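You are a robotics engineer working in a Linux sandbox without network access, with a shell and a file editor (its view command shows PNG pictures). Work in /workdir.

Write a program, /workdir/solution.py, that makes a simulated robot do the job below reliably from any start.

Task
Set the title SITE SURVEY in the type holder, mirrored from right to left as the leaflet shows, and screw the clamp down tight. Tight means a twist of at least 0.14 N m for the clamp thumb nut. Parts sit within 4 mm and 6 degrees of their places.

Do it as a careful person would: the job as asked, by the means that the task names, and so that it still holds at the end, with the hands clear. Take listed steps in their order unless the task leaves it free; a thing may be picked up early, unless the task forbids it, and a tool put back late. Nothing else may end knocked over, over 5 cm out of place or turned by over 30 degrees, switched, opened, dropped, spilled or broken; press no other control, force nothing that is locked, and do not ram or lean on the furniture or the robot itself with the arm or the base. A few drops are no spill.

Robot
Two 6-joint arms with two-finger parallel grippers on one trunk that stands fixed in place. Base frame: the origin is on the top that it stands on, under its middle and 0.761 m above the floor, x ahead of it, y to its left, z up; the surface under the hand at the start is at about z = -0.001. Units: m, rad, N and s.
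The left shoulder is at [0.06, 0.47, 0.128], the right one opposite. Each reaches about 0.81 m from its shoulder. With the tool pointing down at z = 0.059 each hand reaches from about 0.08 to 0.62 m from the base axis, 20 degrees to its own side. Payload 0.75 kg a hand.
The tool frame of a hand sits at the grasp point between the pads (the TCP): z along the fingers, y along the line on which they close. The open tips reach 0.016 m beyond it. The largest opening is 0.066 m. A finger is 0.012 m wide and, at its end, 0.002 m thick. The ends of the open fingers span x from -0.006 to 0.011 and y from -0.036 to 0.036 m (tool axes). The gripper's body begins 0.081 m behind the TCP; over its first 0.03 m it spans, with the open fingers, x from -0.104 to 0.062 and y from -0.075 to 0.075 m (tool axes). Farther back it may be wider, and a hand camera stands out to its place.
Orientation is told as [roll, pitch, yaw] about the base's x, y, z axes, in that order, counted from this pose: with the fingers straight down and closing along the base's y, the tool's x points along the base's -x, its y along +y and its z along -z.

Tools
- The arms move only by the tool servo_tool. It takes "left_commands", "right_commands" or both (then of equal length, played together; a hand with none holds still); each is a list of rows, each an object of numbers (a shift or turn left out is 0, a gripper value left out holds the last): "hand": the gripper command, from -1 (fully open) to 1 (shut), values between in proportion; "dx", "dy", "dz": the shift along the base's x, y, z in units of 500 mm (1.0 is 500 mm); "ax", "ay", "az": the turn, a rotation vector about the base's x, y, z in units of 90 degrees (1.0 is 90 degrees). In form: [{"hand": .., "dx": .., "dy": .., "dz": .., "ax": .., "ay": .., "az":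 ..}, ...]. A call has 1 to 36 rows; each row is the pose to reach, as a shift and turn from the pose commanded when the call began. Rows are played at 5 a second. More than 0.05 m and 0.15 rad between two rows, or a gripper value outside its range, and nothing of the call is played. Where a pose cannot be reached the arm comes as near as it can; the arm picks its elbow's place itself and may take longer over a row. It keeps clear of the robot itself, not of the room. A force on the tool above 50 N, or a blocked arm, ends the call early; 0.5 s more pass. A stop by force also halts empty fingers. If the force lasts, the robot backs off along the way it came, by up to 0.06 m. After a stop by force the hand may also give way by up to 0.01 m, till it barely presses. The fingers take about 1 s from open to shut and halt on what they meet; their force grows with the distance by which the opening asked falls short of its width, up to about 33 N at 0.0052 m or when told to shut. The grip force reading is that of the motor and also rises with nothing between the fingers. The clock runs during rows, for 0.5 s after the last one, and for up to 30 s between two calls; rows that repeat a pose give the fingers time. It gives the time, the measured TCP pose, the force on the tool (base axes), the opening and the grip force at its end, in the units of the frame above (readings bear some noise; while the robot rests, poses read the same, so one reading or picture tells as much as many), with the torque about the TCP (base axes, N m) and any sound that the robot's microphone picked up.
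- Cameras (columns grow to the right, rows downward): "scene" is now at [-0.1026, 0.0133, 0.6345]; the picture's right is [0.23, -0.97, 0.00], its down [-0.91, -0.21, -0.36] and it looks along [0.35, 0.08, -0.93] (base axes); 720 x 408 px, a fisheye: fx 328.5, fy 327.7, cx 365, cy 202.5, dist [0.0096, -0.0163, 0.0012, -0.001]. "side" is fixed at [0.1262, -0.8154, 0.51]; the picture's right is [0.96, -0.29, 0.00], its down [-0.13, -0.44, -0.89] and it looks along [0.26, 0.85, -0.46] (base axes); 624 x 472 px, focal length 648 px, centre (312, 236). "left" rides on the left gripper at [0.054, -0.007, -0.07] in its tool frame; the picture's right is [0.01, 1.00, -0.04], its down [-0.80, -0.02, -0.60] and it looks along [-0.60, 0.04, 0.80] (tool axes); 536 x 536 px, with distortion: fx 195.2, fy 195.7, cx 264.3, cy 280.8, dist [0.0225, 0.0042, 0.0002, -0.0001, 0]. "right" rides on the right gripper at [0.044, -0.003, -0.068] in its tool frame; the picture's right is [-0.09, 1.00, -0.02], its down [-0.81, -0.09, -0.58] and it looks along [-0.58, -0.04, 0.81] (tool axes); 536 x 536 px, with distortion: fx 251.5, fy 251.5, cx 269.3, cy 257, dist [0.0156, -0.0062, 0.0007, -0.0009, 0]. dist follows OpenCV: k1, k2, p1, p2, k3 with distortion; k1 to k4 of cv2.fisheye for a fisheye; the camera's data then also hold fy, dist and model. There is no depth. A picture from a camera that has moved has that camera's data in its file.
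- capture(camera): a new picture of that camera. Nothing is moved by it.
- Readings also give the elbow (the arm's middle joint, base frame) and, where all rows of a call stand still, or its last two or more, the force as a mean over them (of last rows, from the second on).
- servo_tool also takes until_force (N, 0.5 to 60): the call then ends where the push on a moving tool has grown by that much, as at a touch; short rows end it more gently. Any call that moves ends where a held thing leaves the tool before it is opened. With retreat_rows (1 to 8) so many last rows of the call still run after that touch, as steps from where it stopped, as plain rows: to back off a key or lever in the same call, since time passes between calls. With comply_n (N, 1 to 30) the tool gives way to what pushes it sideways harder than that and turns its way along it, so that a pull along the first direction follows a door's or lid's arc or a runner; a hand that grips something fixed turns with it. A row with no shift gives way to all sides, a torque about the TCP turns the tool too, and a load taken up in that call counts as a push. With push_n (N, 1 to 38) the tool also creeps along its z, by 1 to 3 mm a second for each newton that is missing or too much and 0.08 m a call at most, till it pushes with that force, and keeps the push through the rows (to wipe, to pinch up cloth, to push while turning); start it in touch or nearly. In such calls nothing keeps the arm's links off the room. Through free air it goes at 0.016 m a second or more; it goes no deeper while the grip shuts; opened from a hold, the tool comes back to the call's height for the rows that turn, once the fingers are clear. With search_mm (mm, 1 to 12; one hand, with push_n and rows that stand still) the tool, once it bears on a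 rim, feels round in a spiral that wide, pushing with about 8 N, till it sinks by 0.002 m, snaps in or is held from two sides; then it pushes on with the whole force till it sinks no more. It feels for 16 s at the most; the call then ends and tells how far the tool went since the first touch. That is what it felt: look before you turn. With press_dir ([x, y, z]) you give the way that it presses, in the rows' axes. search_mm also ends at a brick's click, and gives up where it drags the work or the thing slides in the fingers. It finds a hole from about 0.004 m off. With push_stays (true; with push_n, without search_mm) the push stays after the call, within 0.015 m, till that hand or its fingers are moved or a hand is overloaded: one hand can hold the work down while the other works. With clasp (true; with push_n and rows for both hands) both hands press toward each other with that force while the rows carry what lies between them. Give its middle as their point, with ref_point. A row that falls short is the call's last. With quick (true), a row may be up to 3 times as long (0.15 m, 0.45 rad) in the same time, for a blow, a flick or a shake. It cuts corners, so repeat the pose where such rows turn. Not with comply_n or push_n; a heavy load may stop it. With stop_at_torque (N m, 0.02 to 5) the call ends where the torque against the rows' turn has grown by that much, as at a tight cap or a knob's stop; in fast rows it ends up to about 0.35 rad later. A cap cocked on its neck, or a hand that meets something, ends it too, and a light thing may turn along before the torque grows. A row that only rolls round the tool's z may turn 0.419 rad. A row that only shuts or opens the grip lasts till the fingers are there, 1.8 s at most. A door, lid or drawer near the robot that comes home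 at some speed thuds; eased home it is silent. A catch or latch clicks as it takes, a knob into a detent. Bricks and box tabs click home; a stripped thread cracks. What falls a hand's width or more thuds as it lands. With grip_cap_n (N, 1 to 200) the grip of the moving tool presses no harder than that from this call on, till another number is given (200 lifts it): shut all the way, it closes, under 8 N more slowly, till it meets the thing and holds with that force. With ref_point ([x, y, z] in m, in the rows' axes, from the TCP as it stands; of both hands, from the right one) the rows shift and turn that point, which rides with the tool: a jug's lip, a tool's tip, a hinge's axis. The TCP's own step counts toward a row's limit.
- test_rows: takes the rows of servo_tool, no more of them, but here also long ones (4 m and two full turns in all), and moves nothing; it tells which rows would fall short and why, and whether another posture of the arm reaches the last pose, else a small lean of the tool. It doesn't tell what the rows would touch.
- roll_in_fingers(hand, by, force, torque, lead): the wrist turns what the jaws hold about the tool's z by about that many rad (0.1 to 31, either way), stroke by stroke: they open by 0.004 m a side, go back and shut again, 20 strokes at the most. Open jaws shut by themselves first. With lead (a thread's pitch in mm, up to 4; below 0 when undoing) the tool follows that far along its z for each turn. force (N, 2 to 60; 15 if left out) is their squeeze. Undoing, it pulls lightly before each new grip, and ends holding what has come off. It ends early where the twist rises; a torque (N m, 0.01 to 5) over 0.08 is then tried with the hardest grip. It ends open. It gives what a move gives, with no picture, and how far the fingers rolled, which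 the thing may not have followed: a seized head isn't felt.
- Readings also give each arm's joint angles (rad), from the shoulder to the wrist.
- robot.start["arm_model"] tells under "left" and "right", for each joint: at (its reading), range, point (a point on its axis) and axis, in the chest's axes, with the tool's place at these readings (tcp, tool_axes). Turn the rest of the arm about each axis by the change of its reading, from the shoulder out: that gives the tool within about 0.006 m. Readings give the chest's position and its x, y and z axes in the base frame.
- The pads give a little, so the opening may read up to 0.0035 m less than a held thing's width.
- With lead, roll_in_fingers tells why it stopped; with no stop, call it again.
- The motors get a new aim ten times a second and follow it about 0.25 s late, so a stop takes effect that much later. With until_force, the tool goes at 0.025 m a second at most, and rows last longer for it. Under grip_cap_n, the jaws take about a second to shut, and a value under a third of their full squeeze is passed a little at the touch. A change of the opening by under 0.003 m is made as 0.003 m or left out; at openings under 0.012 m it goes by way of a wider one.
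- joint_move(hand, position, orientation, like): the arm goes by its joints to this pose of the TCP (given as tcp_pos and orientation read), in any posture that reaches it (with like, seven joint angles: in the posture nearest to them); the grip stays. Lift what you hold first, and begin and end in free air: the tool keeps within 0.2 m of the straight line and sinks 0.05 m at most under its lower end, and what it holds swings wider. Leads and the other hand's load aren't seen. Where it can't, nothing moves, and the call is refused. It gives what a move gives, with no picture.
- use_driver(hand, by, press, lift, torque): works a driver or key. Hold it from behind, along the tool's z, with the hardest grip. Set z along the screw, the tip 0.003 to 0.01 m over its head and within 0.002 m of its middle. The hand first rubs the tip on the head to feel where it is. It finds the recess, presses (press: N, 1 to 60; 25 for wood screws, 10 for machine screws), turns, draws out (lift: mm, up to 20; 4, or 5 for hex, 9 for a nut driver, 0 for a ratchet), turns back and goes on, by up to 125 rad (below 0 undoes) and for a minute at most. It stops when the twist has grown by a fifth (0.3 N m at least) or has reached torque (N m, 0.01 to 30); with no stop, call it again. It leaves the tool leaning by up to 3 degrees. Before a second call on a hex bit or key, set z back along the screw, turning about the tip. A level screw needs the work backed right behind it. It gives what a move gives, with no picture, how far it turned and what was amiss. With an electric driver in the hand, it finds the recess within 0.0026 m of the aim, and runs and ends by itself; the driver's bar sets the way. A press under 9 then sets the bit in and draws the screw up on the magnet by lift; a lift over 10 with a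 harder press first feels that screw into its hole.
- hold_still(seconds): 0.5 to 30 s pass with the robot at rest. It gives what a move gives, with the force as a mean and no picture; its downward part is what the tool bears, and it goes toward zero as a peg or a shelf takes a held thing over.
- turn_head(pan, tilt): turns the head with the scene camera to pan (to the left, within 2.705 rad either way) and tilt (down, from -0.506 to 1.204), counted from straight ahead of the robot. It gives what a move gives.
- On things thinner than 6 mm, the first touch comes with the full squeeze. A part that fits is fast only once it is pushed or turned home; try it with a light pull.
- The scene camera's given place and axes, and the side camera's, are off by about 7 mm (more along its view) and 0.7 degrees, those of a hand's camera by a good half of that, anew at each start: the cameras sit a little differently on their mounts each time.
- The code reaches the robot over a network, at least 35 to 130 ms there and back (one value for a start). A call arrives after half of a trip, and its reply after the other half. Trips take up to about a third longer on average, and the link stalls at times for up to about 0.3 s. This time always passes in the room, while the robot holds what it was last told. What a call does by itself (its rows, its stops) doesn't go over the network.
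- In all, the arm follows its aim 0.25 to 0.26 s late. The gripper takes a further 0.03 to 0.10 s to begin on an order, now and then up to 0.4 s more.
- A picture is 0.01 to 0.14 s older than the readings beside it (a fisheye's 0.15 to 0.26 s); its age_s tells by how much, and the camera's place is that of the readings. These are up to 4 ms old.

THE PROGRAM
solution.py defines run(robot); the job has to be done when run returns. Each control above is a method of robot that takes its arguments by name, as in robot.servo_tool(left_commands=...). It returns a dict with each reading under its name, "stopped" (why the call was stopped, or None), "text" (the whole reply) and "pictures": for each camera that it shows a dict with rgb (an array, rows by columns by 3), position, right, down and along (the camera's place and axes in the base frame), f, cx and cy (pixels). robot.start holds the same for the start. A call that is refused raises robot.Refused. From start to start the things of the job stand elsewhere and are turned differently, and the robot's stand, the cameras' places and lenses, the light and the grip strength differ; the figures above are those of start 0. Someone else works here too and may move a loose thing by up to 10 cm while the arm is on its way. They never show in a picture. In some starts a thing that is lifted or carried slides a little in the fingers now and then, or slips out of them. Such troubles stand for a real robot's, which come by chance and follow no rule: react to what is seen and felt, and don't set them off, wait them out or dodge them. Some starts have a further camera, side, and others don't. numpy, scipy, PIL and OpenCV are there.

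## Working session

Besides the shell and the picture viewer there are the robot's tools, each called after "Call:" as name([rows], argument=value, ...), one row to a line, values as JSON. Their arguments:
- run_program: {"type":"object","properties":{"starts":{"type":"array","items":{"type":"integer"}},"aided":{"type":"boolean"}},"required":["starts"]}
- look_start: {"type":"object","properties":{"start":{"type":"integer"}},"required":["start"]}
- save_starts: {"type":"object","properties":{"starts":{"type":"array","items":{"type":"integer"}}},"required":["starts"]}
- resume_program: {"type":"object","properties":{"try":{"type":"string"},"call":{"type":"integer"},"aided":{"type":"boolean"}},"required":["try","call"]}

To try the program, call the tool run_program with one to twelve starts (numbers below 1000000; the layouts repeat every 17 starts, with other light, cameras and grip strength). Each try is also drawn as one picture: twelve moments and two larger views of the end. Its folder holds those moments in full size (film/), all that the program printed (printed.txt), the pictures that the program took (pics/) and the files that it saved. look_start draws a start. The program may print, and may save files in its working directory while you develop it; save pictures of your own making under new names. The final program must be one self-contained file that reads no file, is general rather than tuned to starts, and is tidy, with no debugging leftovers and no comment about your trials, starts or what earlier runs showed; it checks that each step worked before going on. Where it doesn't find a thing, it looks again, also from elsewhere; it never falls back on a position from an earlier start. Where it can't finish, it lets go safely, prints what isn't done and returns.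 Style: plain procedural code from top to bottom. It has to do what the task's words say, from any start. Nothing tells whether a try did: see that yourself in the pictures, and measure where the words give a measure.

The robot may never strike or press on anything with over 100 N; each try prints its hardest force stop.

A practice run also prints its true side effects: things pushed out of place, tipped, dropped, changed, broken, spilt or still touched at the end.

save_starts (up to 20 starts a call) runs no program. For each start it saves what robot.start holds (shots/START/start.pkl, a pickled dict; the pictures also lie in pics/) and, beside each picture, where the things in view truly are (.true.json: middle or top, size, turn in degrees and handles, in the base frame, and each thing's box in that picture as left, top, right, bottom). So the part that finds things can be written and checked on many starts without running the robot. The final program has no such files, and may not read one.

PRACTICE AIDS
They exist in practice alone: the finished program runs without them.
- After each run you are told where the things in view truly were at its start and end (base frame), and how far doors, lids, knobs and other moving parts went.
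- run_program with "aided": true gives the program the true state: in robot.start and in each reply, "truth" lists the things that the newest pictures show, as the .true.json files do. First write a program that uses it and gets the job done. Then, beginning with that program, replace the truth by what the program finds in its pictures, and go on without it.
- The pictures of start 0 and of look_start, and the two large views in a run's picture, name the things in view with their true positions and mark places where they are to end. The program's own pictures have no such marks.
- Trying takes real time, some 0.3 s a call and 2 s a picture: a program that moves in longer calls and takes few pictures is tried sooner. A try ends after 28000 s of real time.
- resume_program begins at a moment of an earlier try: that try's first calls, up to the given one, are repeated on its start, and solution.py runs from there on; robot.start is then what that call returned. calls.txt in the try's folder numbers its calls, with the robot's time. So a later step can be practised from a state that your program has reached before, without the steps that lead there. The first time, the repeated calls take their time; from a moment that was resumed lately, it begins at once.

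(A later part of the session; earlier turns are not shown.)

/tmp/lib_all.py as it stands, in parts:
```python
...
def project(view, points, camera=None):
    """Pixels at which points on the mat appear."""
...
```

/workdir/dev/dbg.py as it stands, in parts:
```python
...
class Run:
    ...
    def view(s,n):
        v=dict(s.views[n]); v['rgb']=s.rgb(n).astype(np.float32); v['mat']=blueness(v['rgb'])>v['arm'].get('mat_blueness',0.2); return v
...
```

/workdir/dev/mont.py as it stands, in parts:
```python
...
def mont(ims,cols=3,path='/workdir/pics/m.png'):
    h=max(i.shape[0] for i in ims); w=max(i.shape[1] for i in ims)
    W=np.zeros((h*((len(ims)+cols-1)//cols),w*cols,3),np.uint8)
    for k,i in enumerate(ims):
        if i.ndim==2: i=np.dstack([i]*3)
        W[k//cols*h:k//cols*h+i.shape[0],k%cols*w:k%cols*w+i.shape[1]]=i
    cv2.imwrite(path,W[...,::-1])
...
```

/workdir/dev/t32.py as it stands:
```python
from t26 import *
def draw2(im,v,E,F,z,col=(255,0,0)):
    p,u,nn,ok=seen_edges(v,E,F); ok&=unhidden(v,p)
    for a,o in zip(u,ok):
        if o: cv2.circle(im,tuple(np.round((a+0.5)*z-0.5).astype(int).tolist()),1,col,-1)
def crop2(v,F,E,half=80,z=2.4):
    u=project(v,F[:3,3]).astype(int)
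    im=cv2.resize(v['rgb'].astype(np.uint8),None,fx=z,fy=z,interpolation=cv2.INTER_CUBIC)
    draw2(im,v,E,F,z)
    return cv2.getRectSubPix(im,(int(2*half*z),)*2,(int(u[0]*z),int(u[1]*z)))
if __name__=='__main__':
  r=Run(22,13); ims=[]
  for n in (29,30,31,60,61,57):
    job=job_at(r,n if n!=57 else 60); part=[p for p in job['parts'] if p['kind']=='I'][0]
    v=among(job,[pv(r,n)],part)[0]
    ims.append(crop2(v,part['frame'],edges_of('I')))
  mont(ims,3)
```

Call:
run_program(starts=[5,6,7,8,16,17], aided=true)

```text
start 5: the program ran to its end; ended at 2698 s after 1721 calls; force stops 0; side effects: none; picture: runs/027_start5/film.png
truly, at the start (base frame, m): brass s letter middle [0.315, -0.219, 0.01], turned 152.0 degrees; brass i letter middle [0.344, 0.031, 0.01], turned 10.0 degrees; brass t letter middle [0.288, 0.175, 0.01], turned -162.0 degrees; brass e letter middle [0.467, 0.115, 0.01], turned -50.0 degrees; word spacer middle [0.213, 0.222, 0.002], turned 180.0 degrees; brass s letter middle [0.503, -0.269, 0.01], turned -39.0 degrees; brass u letter middle [0.378, 0.298, 0.01], turned 3.0 degrees; brass r letter middle [0.275, -0.268, 0.01], turned -65.0 degrees; brass v letter middle [0.49, 0.182, 0.01], turned -93.0 degrees; brass e letter middle [0.271, 0.127, 0.01], turned -32.0 degrees; brass y letter middle [0.329, 0.271, 0.01], turned 124.0 degrees; type clamp bar middle [0.292, 0.0, 0.009], turned 83.0 degrees; clamp thumb nut middle [0.424, 0.327, 0.009], turned -15.0 degrees; clamp thumb nut middle [0.248, 0.021, 0.009], turned -173.0 degrees; type holder middle [0.441, 0.0, 0.013], turned -92.0 degrees; type job board middle [0.393, 0.001, -0.001], turned -92.0 degrees
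truly, at the end (base frame, m): brass s letter middle [0.401, -0.073, 0.02], turned -92.0 degrees; brass i letter middle [0.402, -0.061, 0.02], turned -92.0 degrees; brass t letter middle [0.402, -0.049, 0.02], turned -92.0 degrees; brass e letter middle [0.405, 0.055, 0.02], turned -92.0 degrees; word spacer middle [0.403, -0.022, 0.018], turned -92.0 degrees; brass s letter middle [0.403, -0.01, 0.02], turned 88.0 degrees; brass u letter middle [0.404, 0.006, 0.02], turned -92.0 degrees; brass r letter middle [0.404, 0.023, 0.02], turned -92.0 degrees; brass v letter middle [0.405, 0.04, 0.02], turned -92.0 degrees; brass e letter middle [0.402, -0.034, 0.02], turned -92.0 degrees; brass y letter middle [0.406, 0.071, 0.02], turned -92.0 degrees; type clamp bar middle [0.378, 0.002, 0.013], turned -92.0 degrees; clamp thumb nut middle [0.376, 0.053, 0.026], turned -57.0 degrees; clamp thumb nut middle [0.34, -0.09, 0.009], turned 93.0 degrees; appendix page stack edge middle [0.402, 0.51, -0.005], turned to 0.0 degrees (shut 0.0, open 40.0); summary sheet middle [0.321, -0.552, -0.007], its own corners [[0.212, -0.69, -0.007], [0.428, -0.693, -0.006], [0.431, -0.414, -0.007], [0.215, -0.411, -0.007]], 100% lying open
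truly, parts that move: appendix page stack edge turns from 0 (shut) to 40 (open) degrees: 0 at the start, 0 to 0 on the way, 0 at the end; appendix page stack middle turns from 0 (shut) to 40 (open) degrees: -0 at the start, -0 to -0 on the way, -0 at the end
Looking again, because the right arm was stopped: test drop
Looking again, because the right arm was stopped: stopped in row 5 (right hand): the held thing left the tool; the commanded pose is now the measured one
Looking again, because the left arm was stopped: test drop
Looking again, because the part 'E' is no longer where it was
Looking again, because the left arm was stopped: test drop
Looking again, because the right arm was stopped: test drop
Looking again, because the right arm was stopped: test drop
Looking again, because the left arm was stopped: test drop
Looking again, because the fingers did not close on the part 'E'
Looking again, because the left arm was stopped: test drop
Looking again, because the left arm was stopped: test drop
Looking again, because the right arm was stopped: test drop
Looking again, because the part 'nut' was not found
Looking again, because the part 'nut' was not found
Looking again, because the part 'nut' was not found
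Not done: a step went wrong too often 13 1

start 6: the program ran to its end; ended at 1245 s after 838 calls; force stops 0; side effects: none; picture: runs/027_start6/film.png
truly, at the start (base frame, m): brass s letter middle [0.316, -0.001, 0.007], turned -123.0 degrees; brass i letter middle [0.419, 0.333, 0.007], turned -57.0 degrees; brass t letter middle [0.399, 0.445, 0.007], turned -118.0 degrees; brass e letter middle [0.309, -0.161, 0.007], turned 53.0 degrees; word spacer middle [0.185, 0.31, -0.001], turned -120.0 degrees; brass s letter middle [0.253, 0.024, 0.007], turned -134.0 degrees; brass u letter middle [0.217, 0.423, 0.007], turned -57.0 degrees; brass r letter middle [0.406, -0.198, 0.007], turned -47.0 degrees; brass v letter middle [0.285, 0.229, 0.007], turned -67.0 degrees; brass e letter middle [0.409, 0.012, 0.007], turned 9.0 degrees; brass y letter middle [0.346, 0.468, 0.007], turned 62.0 degrees; type clamp bar middle [0.268, 0.128, 0.006], turned -95.0 degrees; clamp thumb nut middle [0.321, 0.396, 0.006], turned -104.0 degrees; clamp thumb nut middle [0.186, 0.216, 0.0], turned -59.0 degrees; brass l letter middle [0.353, -0.134, 0.007], turned -86.0 degrees; type holder middle [0.425, 0.138, 0.01], turned -86.0 degrees
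truly, at the end (base frame, m): brass s letter middle [0.39, 0.125, 0.017], turned 94.0 degrees; brass i letter middle [0.393, 0.075, 0.017], turned -86.0 degrees; brass t letter middle [0.392, 0.087, 0.017], turned -86.0 degrees; brass e letter middle [0.31, -0.162, 0.007], turned 53.0 degrees; word spacer middle [0.391, 0.113, 0.015], turned 94.0 degrees; brass s letter middle [0.394, 0.063, 0.017], turned -86.0 degrees; brass u letter middle [0.365, 0.195, 0.016], turned -176.0 degrees; brass r letter middle [0.407, -0.199, 0.007], turned -47.0 degrees; brass v letter middle [0.286, 0.228, 0.007], turned -67.0 degrees; brass e letter middle [0.392, 0.101, 0.017], turned -86.0 degrees; brass y letter middle [0.347, 0.468, 0.007], turned 62.0 degrees; type clamp bar middle [0.269, 0.127, 0.006], turned -95.0 degrees; clamp thumb nut middle [0.322, 0.395, 0.006], turned -104.0 degrees; clamp thumb nut middle [0.186, 0.216, 0.0], turned -59.0 degrees; cover letter middle [0.362, -0.424, -0.009], its own corners [[0.264, -0.57, -0.009], [0.48, -0.555, -0.009], [0.46, -0.277, -0.009], [0.245, -0.292, -0.01]], 100% lying open; summary sheet middle [0.361, -0.423, -0.01], its own corners [[0.266, -0.571, -0.01], [0.481, -0.552, -0.009], [0.457, -0.274, -0.01], [0.242, -0.293, -0.01]], 100% lying open
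truly, parts that move: appendix page stack edge turns from 0 (shut) to 40 (open) degrees: 0 at the start, 0 to 0 on the way, 0 at the end; appendix page stack middle turns from 0 (shut) to 40 (open) degrees: -0 at the start, -0 to -0 on the way, -0 at the end
Looking again, because the left arm was stopped: test drop
Looking again, because the rows must be a list of 1 to 36 entries
Looking again, because the left arm was stopped: test drop
Looking again, because the part 'S' was not found
Looking again, because the left arm was stopped: test drop
Looking again, because the fingers did not close on the part 'U'
Looking again, because the fingers did not close on the part 'U'
Looking again, because the fingers did not close on the part 'U'
Not done: a step went wrong too often 6 0

start 7: the program ran to its end; ended at 3567 s after 2144 calls; force stops 0; side effects: none; picture: runs/027_start7/film.png
truly, at the start (base frame, m): brass s letter middle [0.272, -0.048, 0.014], turned 114.0 degrees; brass i letter middle [0.179, 0.015, 0.009], turned 43.0 degrees; brass t letter middle [0.338, 0.37, 0.014], turned -26.0 degrees; brass e letter middle [0.441, -0.216, 0.014], turned 17.0 degrees; word spacer middle [0.455, 0.269, 0.012], turned -156.0 degrees; brass s letter middle [0.449, -0.139, 0.014], turned 4.0 degrees; brass u letter middle [0.332, -0.112, 0.014], turned 9.0 degrees; brass r letter middle [0.335, -0.261, 0.014], turned -175.0 degrees; brass v letter middle [0.276, 0.361, 0.014], turned -101.0 degrees; brass e letter middle [0.17, -0.095, 0.009], turned 90.0 degrees; brass y letter middle [0.374, 0.312, 0.014], turned 24.0 degrees; type clamp bar middle [0.242, 0.056, 0.013], turned -104.0 degrees; clamp thumb nut middle [0.215,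 0.187, 0.013], turned 172.0 degrees; clamp thumb nut middle [0.155, 0.153, 0.007], turned -126.0 degrees; brass l letter middle [0.325, -0.204, 0.015], turned -86.0 degrees; type holder middle [0.396, 0.061, 0.017], turned -86.0 degrees
truly, at the end (base frame, m): brass s letter middle [0.36, 0.049, 0.024], turned 94.0 degrees; brass i letter middle [0.363, 0.0, 0.024], turned 94.0 degrees; brass t letter middle [0.363, 0.012, 0.024], turned -86.0 degrees; brass e letter middle [0.356, 0.113, 0.024], turned -86.0 degrees; word spacer middle [0.361, 0.037, 0.022], turned 94.0 degrees; brass s letter middle [0.364, -0.011, 0.024], turned -86.0 degrees; brass u letter middle [0.359, 0.065, 0.024], turned -86.0 degrees; brass r letter middle [0.358, 0.08, 0.024], turned -86.0 degrees; brass v letter middle [0.357, 0.097, 0.024], turned -87.0 degrees; brass e letter middle [0.362, 0.026, 0.024], turned -86.0 degrees; brass y letter middle [0.355, 0.128, 0.024], turned -86.0 degrees; type clamp bar middle [0.335, 0.058, 0.017], turned -86.0 degrees; clamp thumb nut middle [0.305, 0.099, 0.013], turned -87.0 degrees; clamp thumb nut middle [0.329, 0.106, 0.03], turned -29.0 degrees; cover letter middle [0.332, -0.5, -0.001], its own corners [[0.234, -0.647, -0.002], [0.449, -0.633, -0.001], [0.431, -0.354, -0.001], [0.216, -0.368, -0.002]], 100% lying open; summary sheet middle [0.331, -0.499, -0.002], its own corners [[0.235, -0.647, -0.002], [0.45, -0.63, -0.002], [0.427, -0.351, -0.002], [0.212, -0.369, -0.002]], 100% lying open
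truly, parts that move: appendix page stack edge turns from 0 (shut) to 40 (open) degrees: 0 at the start, 0 to 0 on the way, 0 at the end; appendix page stack middle turns from 0 (shut) to 40 (open) degrees: -0 at the start, -0 to -0 on the way, -0 at the end
Looking again, because the right arm was stopped: test drop
Looking again, because the left arm was stopped: test drop
Looking again, because the left arm was stopped: test drop
Looking again, because the right arm was stopped: test drop
Looking again, because the left arm was stopped: test drop
Looking again, because the left arm was stopped: test drop
Looking again, because the right arm was stopped: test drop
Looking again, because the left arm was stopped: test drop
Looking again, because the left arm was stopped: test drop
Looking again, because the left arm was stopped: test drop
Looking again, because the left arm was stopped: stopped in row 14 (left hand): the held thing left the tool; the commanded pose is now the measured one
Looking again, because the left arm was stopped: test drop
Looking again, because the part 'nut' was not found
Looking again, because the part 'nut' was not found
Looking again, because the part 'nut' was not found
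Looking again, because the part 'nut' was not found
Not done: a step went wrong too often 13 1

start 8: the program ran to its end; ended at 3005 s after 1784 calls; force stops 0; side effects: none; picture: runs/027_start8/film.png
truly, at the start (base frame, m): brass s letter middle [0.456, -0.245, 0.013], turned -40.0 degrees; brass i letter middle [0.206, -0.058, 0.013], turned 168.0 degrees; brass t letter middle [0.217, -0.025, 0.013], turned 78.0 degrees; brass e letter middle [0.263, 0.149, 0.013], turned -102.0 degrees; word spacer middle [0.168, 0.121, 0.005], turned 119.0 degrees; brass s letter middle [0.249, -0.221, 0.013], turned -57.0 degrees; brass u letter middle [0.383, 0.296, 0.013], turned 108.0 degrees; brass r letter middle [0.408, -0.285, 0.013], turned -78.0 degrees; brass v letter middle [0.203, 0.262, 0.013], turned -99.0 degrees; brass e letter middle [0.388, -0.354, 0.013], turned 90.0 degrees; brass y letter middle [0.336, -0.14, 0.013], turned -142.0 degrees; type clamp bar middle [0.257, -0.015, 0.011], turned -87.0 degrees; clamp thumb nut middle [0.212, -0.179, 0.011], turned 149.0 degrees; clamp thumb nut middle [0.335, -0.308, 0.011], turned 108.0 degrees; brass a letter middle [0.453, -0.169, 0.014], turned -88.0 degrees; brass l letter middle [0.324, -0.277, 0.013], turned -88.0 degrees
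truly, at the end (base frame, m): brass s letter middle [0.37, -0.029, 0.022], turned -89.0 degrees; brass i letter middle [0.371, -0.079, 0.022], turned -88.0 degrees; brass t letter middle [0.371, -0.067, 0.022], turned -89.0 degrees; brass e letter middle [0.371, -0.053, 0.022], turned -89.0 degrees; word spacer middle [0.371, -0.042, 0.02], turned -89.0 degrees; brass s letter middle [0.372, -0.09, 0.022], turned 92.0 degrees; brass u letter middle [0.37, -0.014, 0.022], turned -89.0 degrees; brass r letter middle [0.369, 0.001, 0.022], turned -89.0 degrees; brass v letter middle [0.369, 0.018, 0.022], turned -88.0 degrees; brass e letter middle [0.369, 0.033, 0.022], turned -88.0 degrees; brass y letter middle [0.368, 0.048, 0.022], turned -88.0 degrees; type clamp bar middle [0.311, -0.016, 0.007], turned -89.0 degrees; clamp thumb nut middle [0.215, -0.183, 0.011], turned 149.0 degrees; clamp thumb nut middle [0.337, -0.311, 0.011], turned 108.0 degrees; appendix page stack edge middle [0.314, 0.474, -0.002], turned to 0.0 degrees (shut 0.0, open 40.0); appendix page stack middle middle [0.32, 0.525, -0.002], turned to -0.0 degrees (shut 0.0, open 40.0)
truly, parts that move: appendix page stack edge turns from 0 (shut) to 40 (open) degrees: 0 at the start, 0 to 0 on the way, 0 at the end; appendix page stack middle turns from 0 (shut) to 40 (open) degrees: -0 at the start, -0 to -0 on the way, -0 at the end
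Looking again, because the part 'S' is no longer where it was
Looking again, because the right arm was stopped: test drop
Looking again, because the right arm was stopped: test drop
Looking again, because the right arm was stopped: test drop
Looking again, because the left arm was stopped: test drop
Looking again, because the right arm was stopped: test drop
Looking again, because the left arm was stopped: test drop
Looking again, because the part 'R' was not found
Looking again, because the part 'E' was not found
Looking again, because the piece 'E' does not stand in its place
Looking again, because the piece 'E' did not go into the channel
Looking again, because the right arm was stopped: test drop
Looking again, because the right arm was stopped: test drop
Looking again, because no grip was found for the part 'bar'
Looking again, because no grip was found for the part 'bar'
Looking again, because no grip was found for the part 'bar'
Not done: a step went wrong too often 11 0

start 16: the program ran to its end; ended at 1892 s after 1191 calls; force stops 0; side effects: none; picture: runs/027_start16/film.png
truly, at the start (base frame, m): brass s letter middle [0.205, -0.118, 0.008], turned 78.0 degrees; brass i letter middle [0.285, 0.269, 0.008], turned 157.0 degrees; brass t letter middle [0.255, 0.236, 0.008], turned -46.0 degrees; brass e letter middle [0.228, 0.1, 0.008], turned 68.0 degrees; word spacer middle [0.513, 0.227, 0.006], turned -79.0 degrees; brass s letter middle [0.252, -0.182, 0.008], turned -152.0 degrees; brass u letter middle [0.47, 0.22, 0.008], turned 139.0 degrees; brass r letter middle [0.251, -0.098, 0.008], turned -6.0 degrees; brass v letter middle [0.384, 0.203, 0.008], turned -102.0 degrees; brass e letter middle [0.459,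 -0.266, 0.008], turned -13.0 degrees; brass y letter middle [0.412, 0.337, 0.008], turned 11.0 degrees; type clamp bar middle [0.279, 0.057, 0.007], turned 85.0 degrees; clamp thumb nut middle [0.309, 0.362, 0.007], turned 42.0 degrees; clamp thumb nut middle [0.342, -0.27, 0.007], turned 144.0 degrees; brass l letter middle [0.319, -0.222, 0.008], turned -95.0 degrees; brass a letter middle [0.468, -0.124, 0.008], turned -95.0 degrees
truly, at the end (base frame, m): brass s letter middle [0.391, -0.028, 0.018], turned 85.0 degrees; brass i letter middle [0.392, -0.016, 0.018], turned -95.0 degrees; brass t letter middle [0.393, -0.004, 0.018], turned -95.0 degrees; brass e letter middle [0.395, 0.011, 0.018], turned -95.0 degrees; word spacer middle [0.396, 0.023, 0.016], turned -95.0 degrees; brass s letter middle [0.397, 0.036, 0.018], turned -95.0 degrees; brass u letter middle [0.398, 0.052, 0.018], turned -95.0 degrees; brass r letter middle [0.399, 0.068, 0.018], turned -95.0 degrees; brass v letter middle [0.394, 0.088, 0.02], turned -98.0 degrees; brass e letter middle [0.46, -0.266, 0.008], turned -13.0 degrees; brass y letter middle [0.412, 0.337, 0.008], turned 11.0 degrees; type clamp bar middle [0.28, 0.057, 0.007], turned 85.0 degrees; clamp thumb nut middle [0.309, 0.362, 0.007], turned 42.0 degrees; clamp thumb nut middle [0.343, -0.27, 0.007], turned 144.0 degrees; cover letter middle [0.287, -0.502, -0.008], its own corners [[0.168, -0.632, -0.009], [0.383, -0.65, -0.008], [0.406, -0.372, -0.008], [0.191, -0.354, -0.009]], 100% lying open; summary sheet middle [0.286, -0.501, -0.009], its own corners [[0.169, -0.633, -0.009], [0.384, -0.647, -0.009], [0.403, -0.369, -0.009], [0.187, -0.355, -0.009]], 100% lying open
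truly, parts that move: appendix page stack edge turns from 0 (shut) to 40 (open) degrees: 0 at the start, 0 to 0 on the way, 0 at the end; appendix page stack middle turns from 0 (shut) to 40 (open) degrees: -0 at the start, -0 to -0 on the way, -0 at the end
Looking again, because the right arm was stopped: test drop
Looking again, because the left arm was stopped: test drop
Looking again, because the left arm was stopped: test drop
Looking again, because the part 'T' has shifted in the fingers
While putting a part aside: the part 'T' has shifted in the fingers
Looking again, because the left arm was stopped: test drop
Looking again, because the left arm was stopped: test drop
Looking again, because the rows must be a list of 1 to 36 entries
Looking again, because the left arm was stopped: test drop
Looking again, because the left arm was stopped: test drop
Looking again, because no grip was found for the part 'V'
Looking again, because no grip was found for the part 'V'
Looking again, because no grip was found for the part 'V'
Not done: a step went wrong too often 8 0

start 17: the program ran to its end; ended at 483 s after 347 calls; force stops 0; side effects: none; picture: runs/027_start17/film.png
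truly, at the start (base frame, m): brass s letter middle [0.383, -0.282, 0.016], turned 154.0 degrees; brass i letter middle [0.362, 0.159, 0.016], turned 36.0 degrees; brass t letter middle [0.437, 0.267, 0.016], turned 73.0 degrees; brass e letter middle [0.226, 0.098, 0.016], turned -64.0 degrees; word spacer middle [0.221, 0.199, 0.014], turned 101.0 degrees; brass s letter middle [0.261, -0.182, 0.016], turned -6.0 degrees; brass u letter middle [0.317, -0.001, 0.016], turned 112.0 degrees; brass r letter middle [0.494, -0.171, 0.016], turned -120.0 degrees; brass v letter middle [0.233, 0.249, 0.016], turned -53.0 degrees; brass e letter middle [0.442, -0.14, 0.016], turned -171.0 degrees; brass y letter middle [0.342, 0.238, 0.016], turned -144.0 degrees; type clamp bar middle [0.269, 0.012, 0.015], turned 91.0 degrees; clamp thumb nut middle [0.271, 0.282, 0.015], turned 47.0 degrees; clamp thumb nut middle [0.458, -0.309, 0.015], turned -178.0 degrees; brass l letter middle [0.351, -0.251, 0.017], turned -87.0 degrees; brass a letter middle [0.483, -0.135, 0.016], turned -87.0 degrees
truly, at the end (base frame, m): brass s letter middle [0.396, -0.05, 0.026], turned 93.0 degrees; brass i letter middle [0.379, -0.025, 0.029], turned -61.0 degrees; brass t letter middle [0.437, 0.267, 0.016], turned 73.0 degrees; brass e letter middle [0.226, 0.098, 0.016], turned -64.0 degrees; word spacer middle [0.221, 0.199, 0.014], turned 101.0 degrees; brass s letter middle [0.344, -0.085, 0.016], turned -64.0 degrees; brass u letter middle [0.317, -0.001, 0.016], turned 112.0 degrees; brass r letter middle [0.494, -0.171, 0.016], turned -120.0 degrees; brass v letter middle [0.234, 0.249, 0.016], turned -53.0 degrees; brass e letter middle [0.442, -0.14, 0.016], turned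 -171.0 degrees; brass y letter middle [0.342, 0.238, 0.016], turned -144.0 degrees; type clamp bar middle [0.269, 0.012, 0.015], turned 91.0 degrees; clamp thumb nut middle [0.271, 0.282, 0.015], turned 47.0 degrees; clamp thumb nut middle [0.458, -0.309, 0.015], turned -178.0 degrees; appendix page stack edge middle [0.308, 0.522, 0.0], turned to 0.0 degrees (shut 0.0, open 40.0); summary sheet middle [0.356, -0.534, -0.001], its own corners [[0.259, -0.681, -0.001], [0.474, -0.666, -0.001], [0.454, -0.387, -0.001], [0.239, -0.403, -0.001]], 100% lying open
truly, parts that move: appendix page stack edge turns from 0 (shut) to 40 (open) degrees: 0 at the start, 0 to 0 on the way, 0 at the end
Looking again, because the right arm was stopped: test drop
Looking again, because the left arm was stopped: test drop
Looking again, because the fingers did not close on the part 'I'
Looking again, because the fingers did not close on the part 'I'
Looking again, because the fingers did not close on the part 'I'
Not done: a step went wrong too often 1 0
```

```bash
cd /workdir && for s in 6 17 16; do echo == $s; W=190 ./lg 27 $s 'DROPPED\|MISHAP\|inspect\|MOVE\|gripped\|relocate' | tail -$([ $s = 16 ] && echo 6 || echo 17); done
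```

```text
== 6
[270 1029] MOVE 'U' left cost 0.461 lean [5.56 5.] j3 [1.81 1.44] opening 37.0 [-8.52 61.99 20.51] to [-140 -130 8.5]
[271 1038] relocate 'U' 0.632 [-0.2 0.2 0 0 0 1.1]
[272 1040] relocate 'U' 0.686 [0.5 -0.3 0 0 0 -2.]
[272 1042] gripped 26.797 21.0 17.8 [-1.7 -2 -0.8 0.2 -0.1 -0.4]
[272 1042] MISHAP the fingers did not close on the part 'U'
[301 1129] inspect [-8.29 61.86 19.4] 0.898 ('U', array([-9.3, 63.2, 20.4, -85.2, -51.8, 39.3]), 'TRUE u [1.3 -0.4 0.2] yaw -90 tilt 98')
[301 1129] MOVE 'U' left cost 0.457 lean [5.22 5.] j3 [1.82 1.45] opening 37.0 [-9.3 63.15 20.42] to [-140 -130 8.5]
[302 1139] relocate 'U' 0.688 [0.4 -0.1 0 0 0 -0.6]
[303 1140] relocate 'U' 0.761 [0 0 0 0 0 -0.2]
[303 1141] gripped 26.796 21.0 18.2 [-1.7 -2.1 0.1 -0.2 0.2 0.1]
[303 1141] MISHAP the fingers did not close on the part 'U'
[332 1226] inspect [-8.9 62.98 19.4] 0.903 ('U', array([-9.6, 63.3, 20.4, -85.5, -50.9, 38.6]), 'TRUE u [1.6 -0.6 0.3] yaw -90 tilt 98')
[332 1226] MOVE 'U' left cost 0.49 lean [5.17 5.] j3 [1.82 1.25] opening 37.0 [-9.57 63.34 20.35] to [-120 -160 8.5]
[333 1235] relocate 'U' 0.684 [0.3 -0.1 0 0 0 -0.3]
[334 1237] relocate 'U' 0.783 [0.1 -0.1 0 0 0 -0.3]
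[334 1239] gripped 26.794 21.0 15.1 [-2.3 -2.3 -0.9 0 0 -0.5]
[334 1239] MISHAP the fingers did not close on the part 'U'
== 17
[82 265] MOVE 'I' right cost 0.526 lean [6.47 4.] j3 [1.15 1.05] opening 37.0 [-4.86 -49.06 26.1] to [10.55 -62.9 21.]
[83 272] relocate 'I' 0.879 [0.1 -0.4 0 0 0 1.8]
[84 274] relocate 'I' 0.792 [0 -0.3 0 0 0 -1.1]
[84 277] gripped 26.151 21.0 19.2 [-2 -0.8 0 -0.4 0 -0.]
[84 277] MISHAP the fingers did not close on the part 'I'
[113 364] inspect [-4.75 -49.76 19.4] 0.943 ('I', array([-4.2, -48.6, 25.4, -1.1, -6.6, 28.9]), 'TRUE i [-0.9 0.1 -1.1] yaw 27 tilt 9')
[113 364] MOVE 'I' right cost 0.527 lean [6.17 4.] j3 [1.14 1.05] opening 37.0 [-4.19 -48.56 25.41] to [10.94 -62.45 21.]
[114 372] relocate 'I' 0.858 [-0.3 -0.2 0 0 0 0.1]
[115 373] relocate 'I' 0.793 [0 -0.2 0 0 0 1.]
[115 376] gripped 26.148 21.0 17.3 [-2.1 -1.5 -1.2 -1 0.2 0.1]
[115 376] MISHAP the fingers did not close on the part 'I'
[144 464] inspect [-4.48 -48.88 19.4] 0.903 ('I', array([-4.7, -48.7, 25.3, -0.3, -9.6, 29.2]), 'TRUE i [-0.4 0.2 -1.] yaw 26 tilt 9')
[144 464] MOVE 'I' right cost 0.539 lean [9.24 4.] j3 [1.21 1.05] opening 37.0 [-4.7 -48.66 25.28] to [10.94 -62.47 21.]
[145 472] relocate 'I' 0.912 [0.2 0.1 0 0 0 -2.5]
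[146 473] relocate 'I' 0.809 [0 -0.2 0 0 0 -0.3]
[146 474] gripped 26.55 21.0 17.7 [-2.1 -1.5 -0.7 -0.5 0.6 0.4]
[146 474] MISHAP the fingers did not close on the part 'I'
== 16
[425 1658] inspect [8.68 43.15 19.4] 0.959 ('V', array([4 , 41 , 22.6, 1.6, 104.3, -3.4]), 'TRUE v [0.5 -0.6 0.4] yaw -4 tilt 105')
[425 1658] MISHAP no grip was found for the part 'V'
[454 1763] inspect [4.01 40.99 19.4] 0.94 ('V', array([4.1, 41 , 22.5, 1.9, 104.3, -3.9]), 'TRUE v [0.5 -0.6 0.5] yaw -4 tilt 105')
[454 1763] MISHAP no grip was found for the part 'V'
[483 1868] inspect [4.05 40.99 19.4] 0.939 ('V', array([4 , 41 , 22.6, 1.9, 104.3, -3.7]), 'TRUE v [0.5 -0.6 0.4] yaw -4 tilt 105')
[483 1868] MISHAP no grip was found for the part 'V'
```

```bash
cd /workdir/dev && cat > show.py <<'E'
from t32 import *
# usage: show.py RUN  start:n:x,y,z ...
run=int(sys.argv[1]); ims=[]; R={}
for a in sys.argv[2:]:
    s,n,p=a.split(':')[:3]; h=int((a.split(':')+[70])[3]); r=R.setdefault(s,None) or Run(run,s); R[s]=r
    v=r.view(int(n)); u=project(v,np.array(eval(p),float))
    im=cv2.resize(cv2.getRectSubPix(v['rgb'].astype(np.uint8),(2*h,2*h),(float(u[0]),float(u[1]))),(320,320),interpolation=cv2.INTER_CUBIC)
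    cv2.putText(im,s+':'+n,(5,20),0,0.6,(255,0,0),2); ims.append(im)
mont(ims,4)
E
python3 show.py 27 6:301:-9,63,20 6:299:-9,63,20 6:297:-9,63,20 6:303:-9,63,20 17:113:-4,-48,25 17:111:-4,-48,25 17:109:-4,-48,25 17:115:-4,-48,25 16:425:4,41,22 16:424:4,41,22 16:423:4,41,22 16:422:4,41,22
```

```text
(no output)
```

View /workdir/pics/m.png

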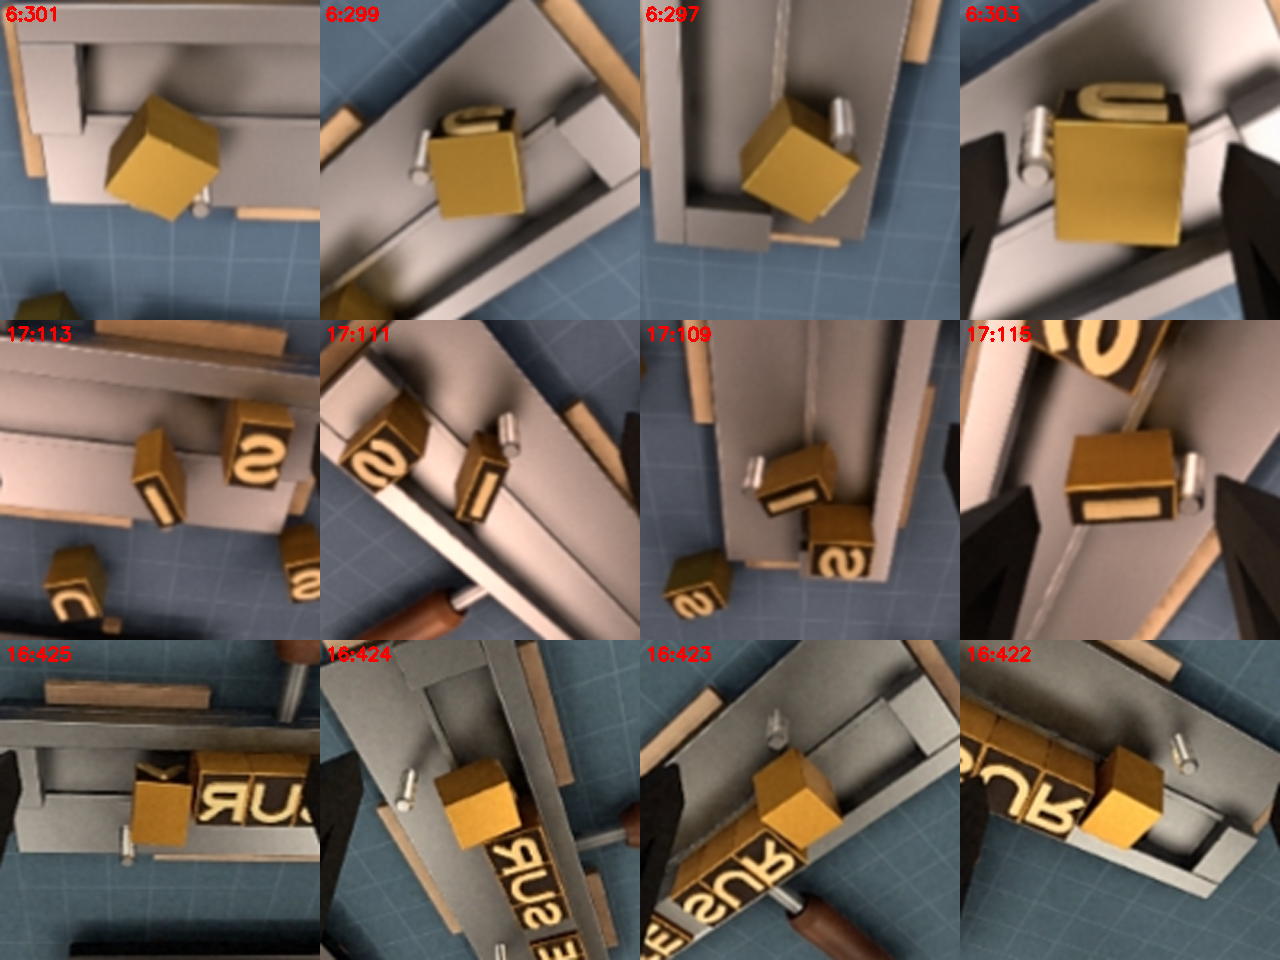

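```bash
cd /workdir && for s in 5 7; do echo == $s; W=200 ./lg 27 $s 'DROPPED\|MISHAP\|inspect\|strays\|covered\|tumbled\|SET' | awk '/DROPPED .nut/{c=0; buf=""} {c++; if (c<=22) buf=buf"\n"$0} END{print buf}'; done; echo == 8;  W=200 ./lg 27 8 'DROPPED\|MISHAP\|inspect\|\] bar\|SET' | tail -62 | head -50
```

```text
== 5

[499 1985] DROPPED 'nut' 30 33
[499 1994] MISHAP the right arm was stopped: test drop
[519 2046] strays 32 0.56(-112,-34) 0.46(-110,36) 0.43(-176,-20) 0.41(-240,364) 0.41(-28,-88) 0.31(-24,94) 0.29(-176,-54) 0.28(-54,-94) missing ['nut']
[519 2046] covered []
[521 2060] SET 'nut' 0.273 [0 0 8.2 0 0 0.] False TRUE t [29.6 1.4 -14.3] yaw 0 tilt 0
[526 2077] tumbled 'nut' 0.463 [-108.6 -26 1.3 8.5 -130.1 -117.]
[526 2077] inspect [-112 -34 12.] 0.0 None
[531 2107] tumbled 'nut' 0.487 [-110 29.9 11.7 -65.9 -71.6 -65.8]
[531 2107] inspect [-110 36 12.] 0.0 None
[536 2138] tumbled 'nut' 0.419 [-167.4 -24.6 15.5 59.7 -76.3 -44.7]
[536 2138] inspect [-176 -20 6.] 0.0 None
[541 2164] tumbled 'nut' 0.725 [-14.5 -86.7 0.8 0.4 112.7 138.2]
[541 2164] inspect [-28 -88 12.] 0.0 None
[546 2192] tumbled 'nut' 0.848 [-15.9 86.6 1.3 -78.1 -78.4 -63.3]
[546 2192] inspect [-24 94 12.] 0.0 None
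[551 2221] tumbled 'nut' 0.39 [-167.4 -52.2 16.2 -29.6 -89.3 36.8]
[551 2221] inspect [-176 -54 6.] 0.0 None
[551 2221] MISHAP the part 'nut' was not found
[571 2278] strays 29 0.63(-220,-378) 0.54(-110,-36) 0.51(14,92) 0.42(-174,120) 0.40(-110,34) 0.37(-24,-90) 0.33(-38,-52) 0.28(-164,382) missing ['nut']
[571 2278] covered []
[573 2292] SET 'nut' 0.245 [0 -0.1 8.6 0 0 -0.] False TRUE t [29.7 1.4 -14.7] yaw 0 tilt 0
[578 2314] tumbled 'nut' 0.596 [9.3 92.5 12.7 -70.1 -68.1 -69.1]
== 7

[610 2502] DROPPED 'nut' 27 32
[610 2510] MISHAP the left arm was stopped: test drop
[630 2559] strays 33 0.90(-72,-280) 0.64(-40,62) 0.59(-44,44) 0.59(-110,-34) 0.53(-112,34) 0.39(-28,90) 0.37(-38,-52) 0.36(-24,-92) missing ['nut']
[630 2559] covered []
[632 2573] SET 'nut' 0.257 [0 0 5.3 0 0 -0.] False TRUE e [29.5 4 -10.5] yaw 0 tilt 0
[637 2594] tumbled 'nut' 0.597 [-72.2 -282.2 1.7 40.6 -98.5 -102.5]
[637 2594] tumbled 'L' 0.688 [-71.6 -282.6 6 -86 36 -34.]
[637 2594] tumbled L 0.688 [0.58 0.11 0.13 -0.16 0.15 -0.05 0.17 -0.21]
[637 2594] inspect [-72 -280 12.] 0.773 ('L', array([-70.7, -281.7, 6 , -86 , 36 , -34.]), 'TRUE l [0.3 0.3 1.4] yaw 128 tilt 90')
[642 2625] tumbled 'nut' 0.462 [-43.4 59 25 -96.9 -67.7 73.8]
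[642 2625] inspect [-40 62 12.] 0.071 None
[647 2650] tumbled 'nut' 0.663 [-45 45.3 8.2 67.8 -68.6 -71.1]
[647 2650] inspect [-44 44 12.] 0.0 None
[652 2675] tumbled 'nut' 0.474 [-110.9 32.5 6.3 58.6 65.1 -61.1]
[652 2675] inspect [-112 34 12.] 0.0 None
[657 2700] tumbled 'nut' 0.763 [-18.4 85.2 5.7 -75.3 -79.5 -61.7]
[657 2700] inspect [-28 90 12.] 0.0 None
[662 2725] tumbled 'nut' 0.428 [-35.8 -46 20.9 102.7 -40.9 -97.2]
[662 2725] inspect [-38 -52 12.] 0.0 None
[670 2760] SET 'nut' 0.971 [0 0 6.8 0 0 -0.] False TRUE clamp thumb nut [0.7 -0.4 0.7] yaw 185 tilt 0
[679 2868] MISHAP the part 'nut' was not found
[699 2920] strays 31 0.95(-72,-280) 0.59(-110,-34) 0.54(-110,34) 0.35(-42,44) 0.33(-38,-54) 0.28(-24,-92) 0.20(-176,194) 0.20(124,396) missing ['nut']
== 8
[317 1320] inspect [8 34 12.] 0.868 ('S', array([7.3, 34.2, 19 , -72.6, 82.3, -72.6]), 'TRUE s [0.4 0.4 0.] yaw -90 tilt 99')
[322 1351] inspect [-26 -86 12.] 0.523 None
[327 1380] inspect [-174 146 6.] 0.234 None
[332 1406] inspect [-34 76 12.] 0.333 None
[351 1492] SET 'S' 0.807 [-0.1 0.1 0.1 0 -0.1 -0.] 0.906 TRUE s [0 0.1 0.1] yaw 0 tilt 0
[354 1501] DROPPED 'U' 27 32
[354 1509] MISHAP the left arm was stopped: test drop
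[374 1561] bar [0.88, 0.64] [-106.9 4.5 10.2 0.1 0 1.3] 0.082
[376 1575] SET 'S' 0.838 [0 0 0.1 0 -0.1 -0.] 0.884 TRUE s [0.2 0.3 0.] yaw 0 tilt 0
[378 1580] SET 'U' 0.258 [0 -1 0 0 0 -0.] -0.138 TRUE s [0 -14.4 0.1] yaw 0 tilt 0
[383 1596] inspect [7.48 11.87 19.4] 0.545 None
[388 1627] inspect [24 -294 12.] 0.928 ('E', array([21.4, -297.9, 6.5, -36.3, 106.2, -105.6]), 'TRUE e [0.2 0 -0.1] yaw 34 tilt 90')
[393 1659] inspect [8 48 12.] 0.962 ('U', array([8 , 48.7, 19.9, -61.5, -62.2, 75.1]), 'TRUE u [1.4 -0.4 0.2] yaw 89 tilt 81')
[398 1691] inspect [-174 -272 6.] 0.197 None
[403 1717] inspect [-176 -44 6.] 0.234 None
[408 1747] inspect [16 96 12.] 0.545 None
[421 1803] SET 'U' 0.797 [-0.1 0.2 0 0 0 -0.] 0.948 TRUE u [-0.5 0.2 0.1] yaw 0 tilt 0
[421 1803] MISHAP the part 'R' was not found
[441 1854] bar [0.86, 0.64] [-106.9 4.6 10.2 0 0 1.3] 0.025
[443 1866] SET 'U' 0.838 [0 0.2 0.1 0 0 -0.] 0.89 TRUE u [-0.6 0.3 0.1] yaw 0 tilt 0
[448 1889] inspect [-174 60 6.] 0.245 None
[453 1920] inspect [-128 -12 12.] 0.329 None
[458 1950] inspect [-174 132 6.] 0.286 None
[463 1981] inspect [-32 -64 12.] 0.364 None
[468 2010] inspect [172 250 6.] 0.277 None
[473 2035] inspect [34 60 12.] 0.389 None
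[480 2073] SET 'R' 0.82 [-0.4 -0.1 0 0 -0.2 0.] 0.918 TRUE r [-0.9 0.7 0.2] yaw 0 tilt 0
[487 2108] SET 'V' 0.792 [-0.1 0.3 0 0 -0.1 -0.1] 0.918 TRUE v [0.5 -0.1 0.1] yaw -1 tilt 0
[487 2108] MISHAP the part 'E' was not found
[507 2159] bar [0.84, 0.61] [-106.9 4.6 10.4 -0.1 0 1.3] 0.11
[509 2176] SET 'V' 0.801 [-0.1 0.3 0 0 -0.1 -0.1] 0.921 TRUE v [0.5 -0.1 0.1] yaw -1 tilt 0
[511 2181] SET 'E' 0.258 [-0.1 -0.9 0 0 0 0.] 0.189 TRUE v [0.5 -14.8 0.2] yaw -1 tilt 0
[516 2203] inspect [18 -296 12.] 0.947 ('E', array([20 , -298.8, 6.4, -34.7, 106.8, -106.8]), 'TRUE e [0.5 -0.1 -0.1] yaw 35 tilt 90')
[529 2270] SET 'E' 0.719 [0 0 0.1 0 0 -0.] 0.588 TRUE e [1 0.2 0.1] yaw 179 tilt 0
[529 2270] MISHAP the piece 'E' does not stand in its place
[549 2320] bar [0.81, 0.6] [-106.9 4.6 10.3 0 0 1.3] 0.011
[551 2337] SET 'V' 0.774 [-0.1 0.1 0 0 -0.1 -0.1] 0.922 TRUE v [0.4 0.1 0.2] yaw -1 tilt 0
[553 2343] SET 'E' 0.711 [-0.1 -0.1 0.1 0 0 -0.] 0.557 TRUE e [1 0.2 0.1] yaw 179 tilt 0
[558 2360] inspect [10.66 54.45 19.4] 0.856 ('E', array([10.6, 54.8, 23.2, 0.9, -8.9, 179.7]), 'TRUE e [1.1 -0.2 -2.] yaw 179 tilt 0')
[566 2397] MISHAP the piece 'E' did not go into the channel
[589 2460] bar [0.87, 0.65] [-106.9 4.6 10.2 0 0 1.3] 0.011
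[591 2477] SET 'V' 0.804 [-0.1 0.2 0 0 -0.1 -0.] 0.92 TRUE v [0.4 0 0.1] yaw -1 tilt 0
[598 2505] SET 'E' 0.82 [0 0.1 0.1 0 0 -0.] 0.929 TRUE e [1 0 0.1] yaw -1 tilt 0
[601 2516] DROPPED 'Y' 8 13
[601 2521] MISHAP the right arm was stopped: test drop
[621 2572] bar [0.82, 0.61] [-106.9 4.6 10.3 -0.1 0 1.3] 0.059
[623 2584] SET 'E' 0.832 [-0.1 0.1 0.1 0 0 0.] 0.924 TRUE e [1 0 0.1] yaw -1 tilt 0
[625 2590] SET 'Y' 0.216 [0 8.8 0 0 0 -0.] 0.006 TRUE e [0.9 -24.3 0.2] yaw -1 tilt 0
[630 2608] inspect [6.68 70.49 19.4] 0.813 ('Y', array([5.9, 72.5, 0.6, 63.6, -62.9, -73.4]), 'TRUE e [5.9 -17.9 20.6] yaw -1 tilt 0')
[635 2637] inspect [-64 -4 12.] 1.009 ('Y', array([-64.3, -3.3, 10.2, -73.8, -66.5, -73.3]), 'TRUE y [0.7 -1.3 0.3] yaw 264 tilt 90')
```

```bash
cd /workdir/dev && cat > hist.py <<'E'
from t32 import *
r=Run(sys.argv[1],sys.argv[2]); name=sys.argv[3]
seen=[]
for n,T in r.D['truths'].items():
    for t in T:
        if name in t['name'] and 'centre' in t:
            c=np.array(t['centre'])*1000
            if not any(np.linalg.norm(c-s[0])<4 and s[1]==t.get('tilt') for s in seen):
                seen.append([c,t.get('tilt'),n,n])
            for s in seen:
                if np.linalg.norm(c-s[0])<4 and s[1]==t.get('tilt'): s[3]=n
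for s in seen[:12]: print(s)
E
python3 hist.py 27 7 'brass l'; python3 hist.py 27 8 'brass e'; cd ..;  W=150 ./lg 27 7 'DROPPED'; W=150 ./lg 27 8 'DROPPED'
```

```text
[array([ 325., -204.,   15.]), 0, 11, 288]
[array([ 320., -215.,   10.]), 90, 296, 364]
[array([ 301., -212.,   10.]), 90, 365, 830]
[array([263., 149.,  13.]), 0, 1, 194]
[array([ 388., -354.,   13.]), 0, 1, 137]
[array([ 387., -296.,    8.]), 90, 138, 476]
[array([367., -45.,  56.]), 0, 195, 195]
[array([366., -45.,  32.]), 1, 196, 196]
[array([370., -50.,  22.]), 0, 197, 717]
[array([365., -50.,  25.]), 25, 258, 258]
[array([366., -49.,  26.]), 29, 259, 259]
[array([365., -50.,  25.]), 27, 260, 273]
[array([ 387., -300.,    8.]), 90, 477, 519]
[array([221.,  88.,  51.]), 1, 520, 520]
[array([225.,  88.,  17.]), 1, 521, 521]
[23 66] DROPPED 'S' 24 27
[65 224] DROPPED 'I' 12 14
[121 440] DROPPED 'T' 8 15
[158 588] DROPPED 'E' 32 33
[219 855] DROPPED ' ' 30 36
[301 1257] DROPPED 'S' 32 36
[364 1534] DROPPED 'R' 4 19
[410 1705] DROPPED 'V' 10 13
[471 1953] DROPPED 'E' 32 36
[526 2184] DROPPED 'Y' 10 36
[610 2502] DROPPED 'nut' 27 32
[44 133] DROPPED 'S' 5 26
[74 241] DROPPED 'I' 11 15
[137 504] DROPPED 'E' 11 31
[201 784] DROPPED ' ' 24 26
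[278 1158] DROPPED 'S' 15 16
[354 1501] DROPPED 'U' 27 32
[601 2516] DROPPED 'Y' 8 13
[651 2726] DROPPED 'bar' 5 7
```

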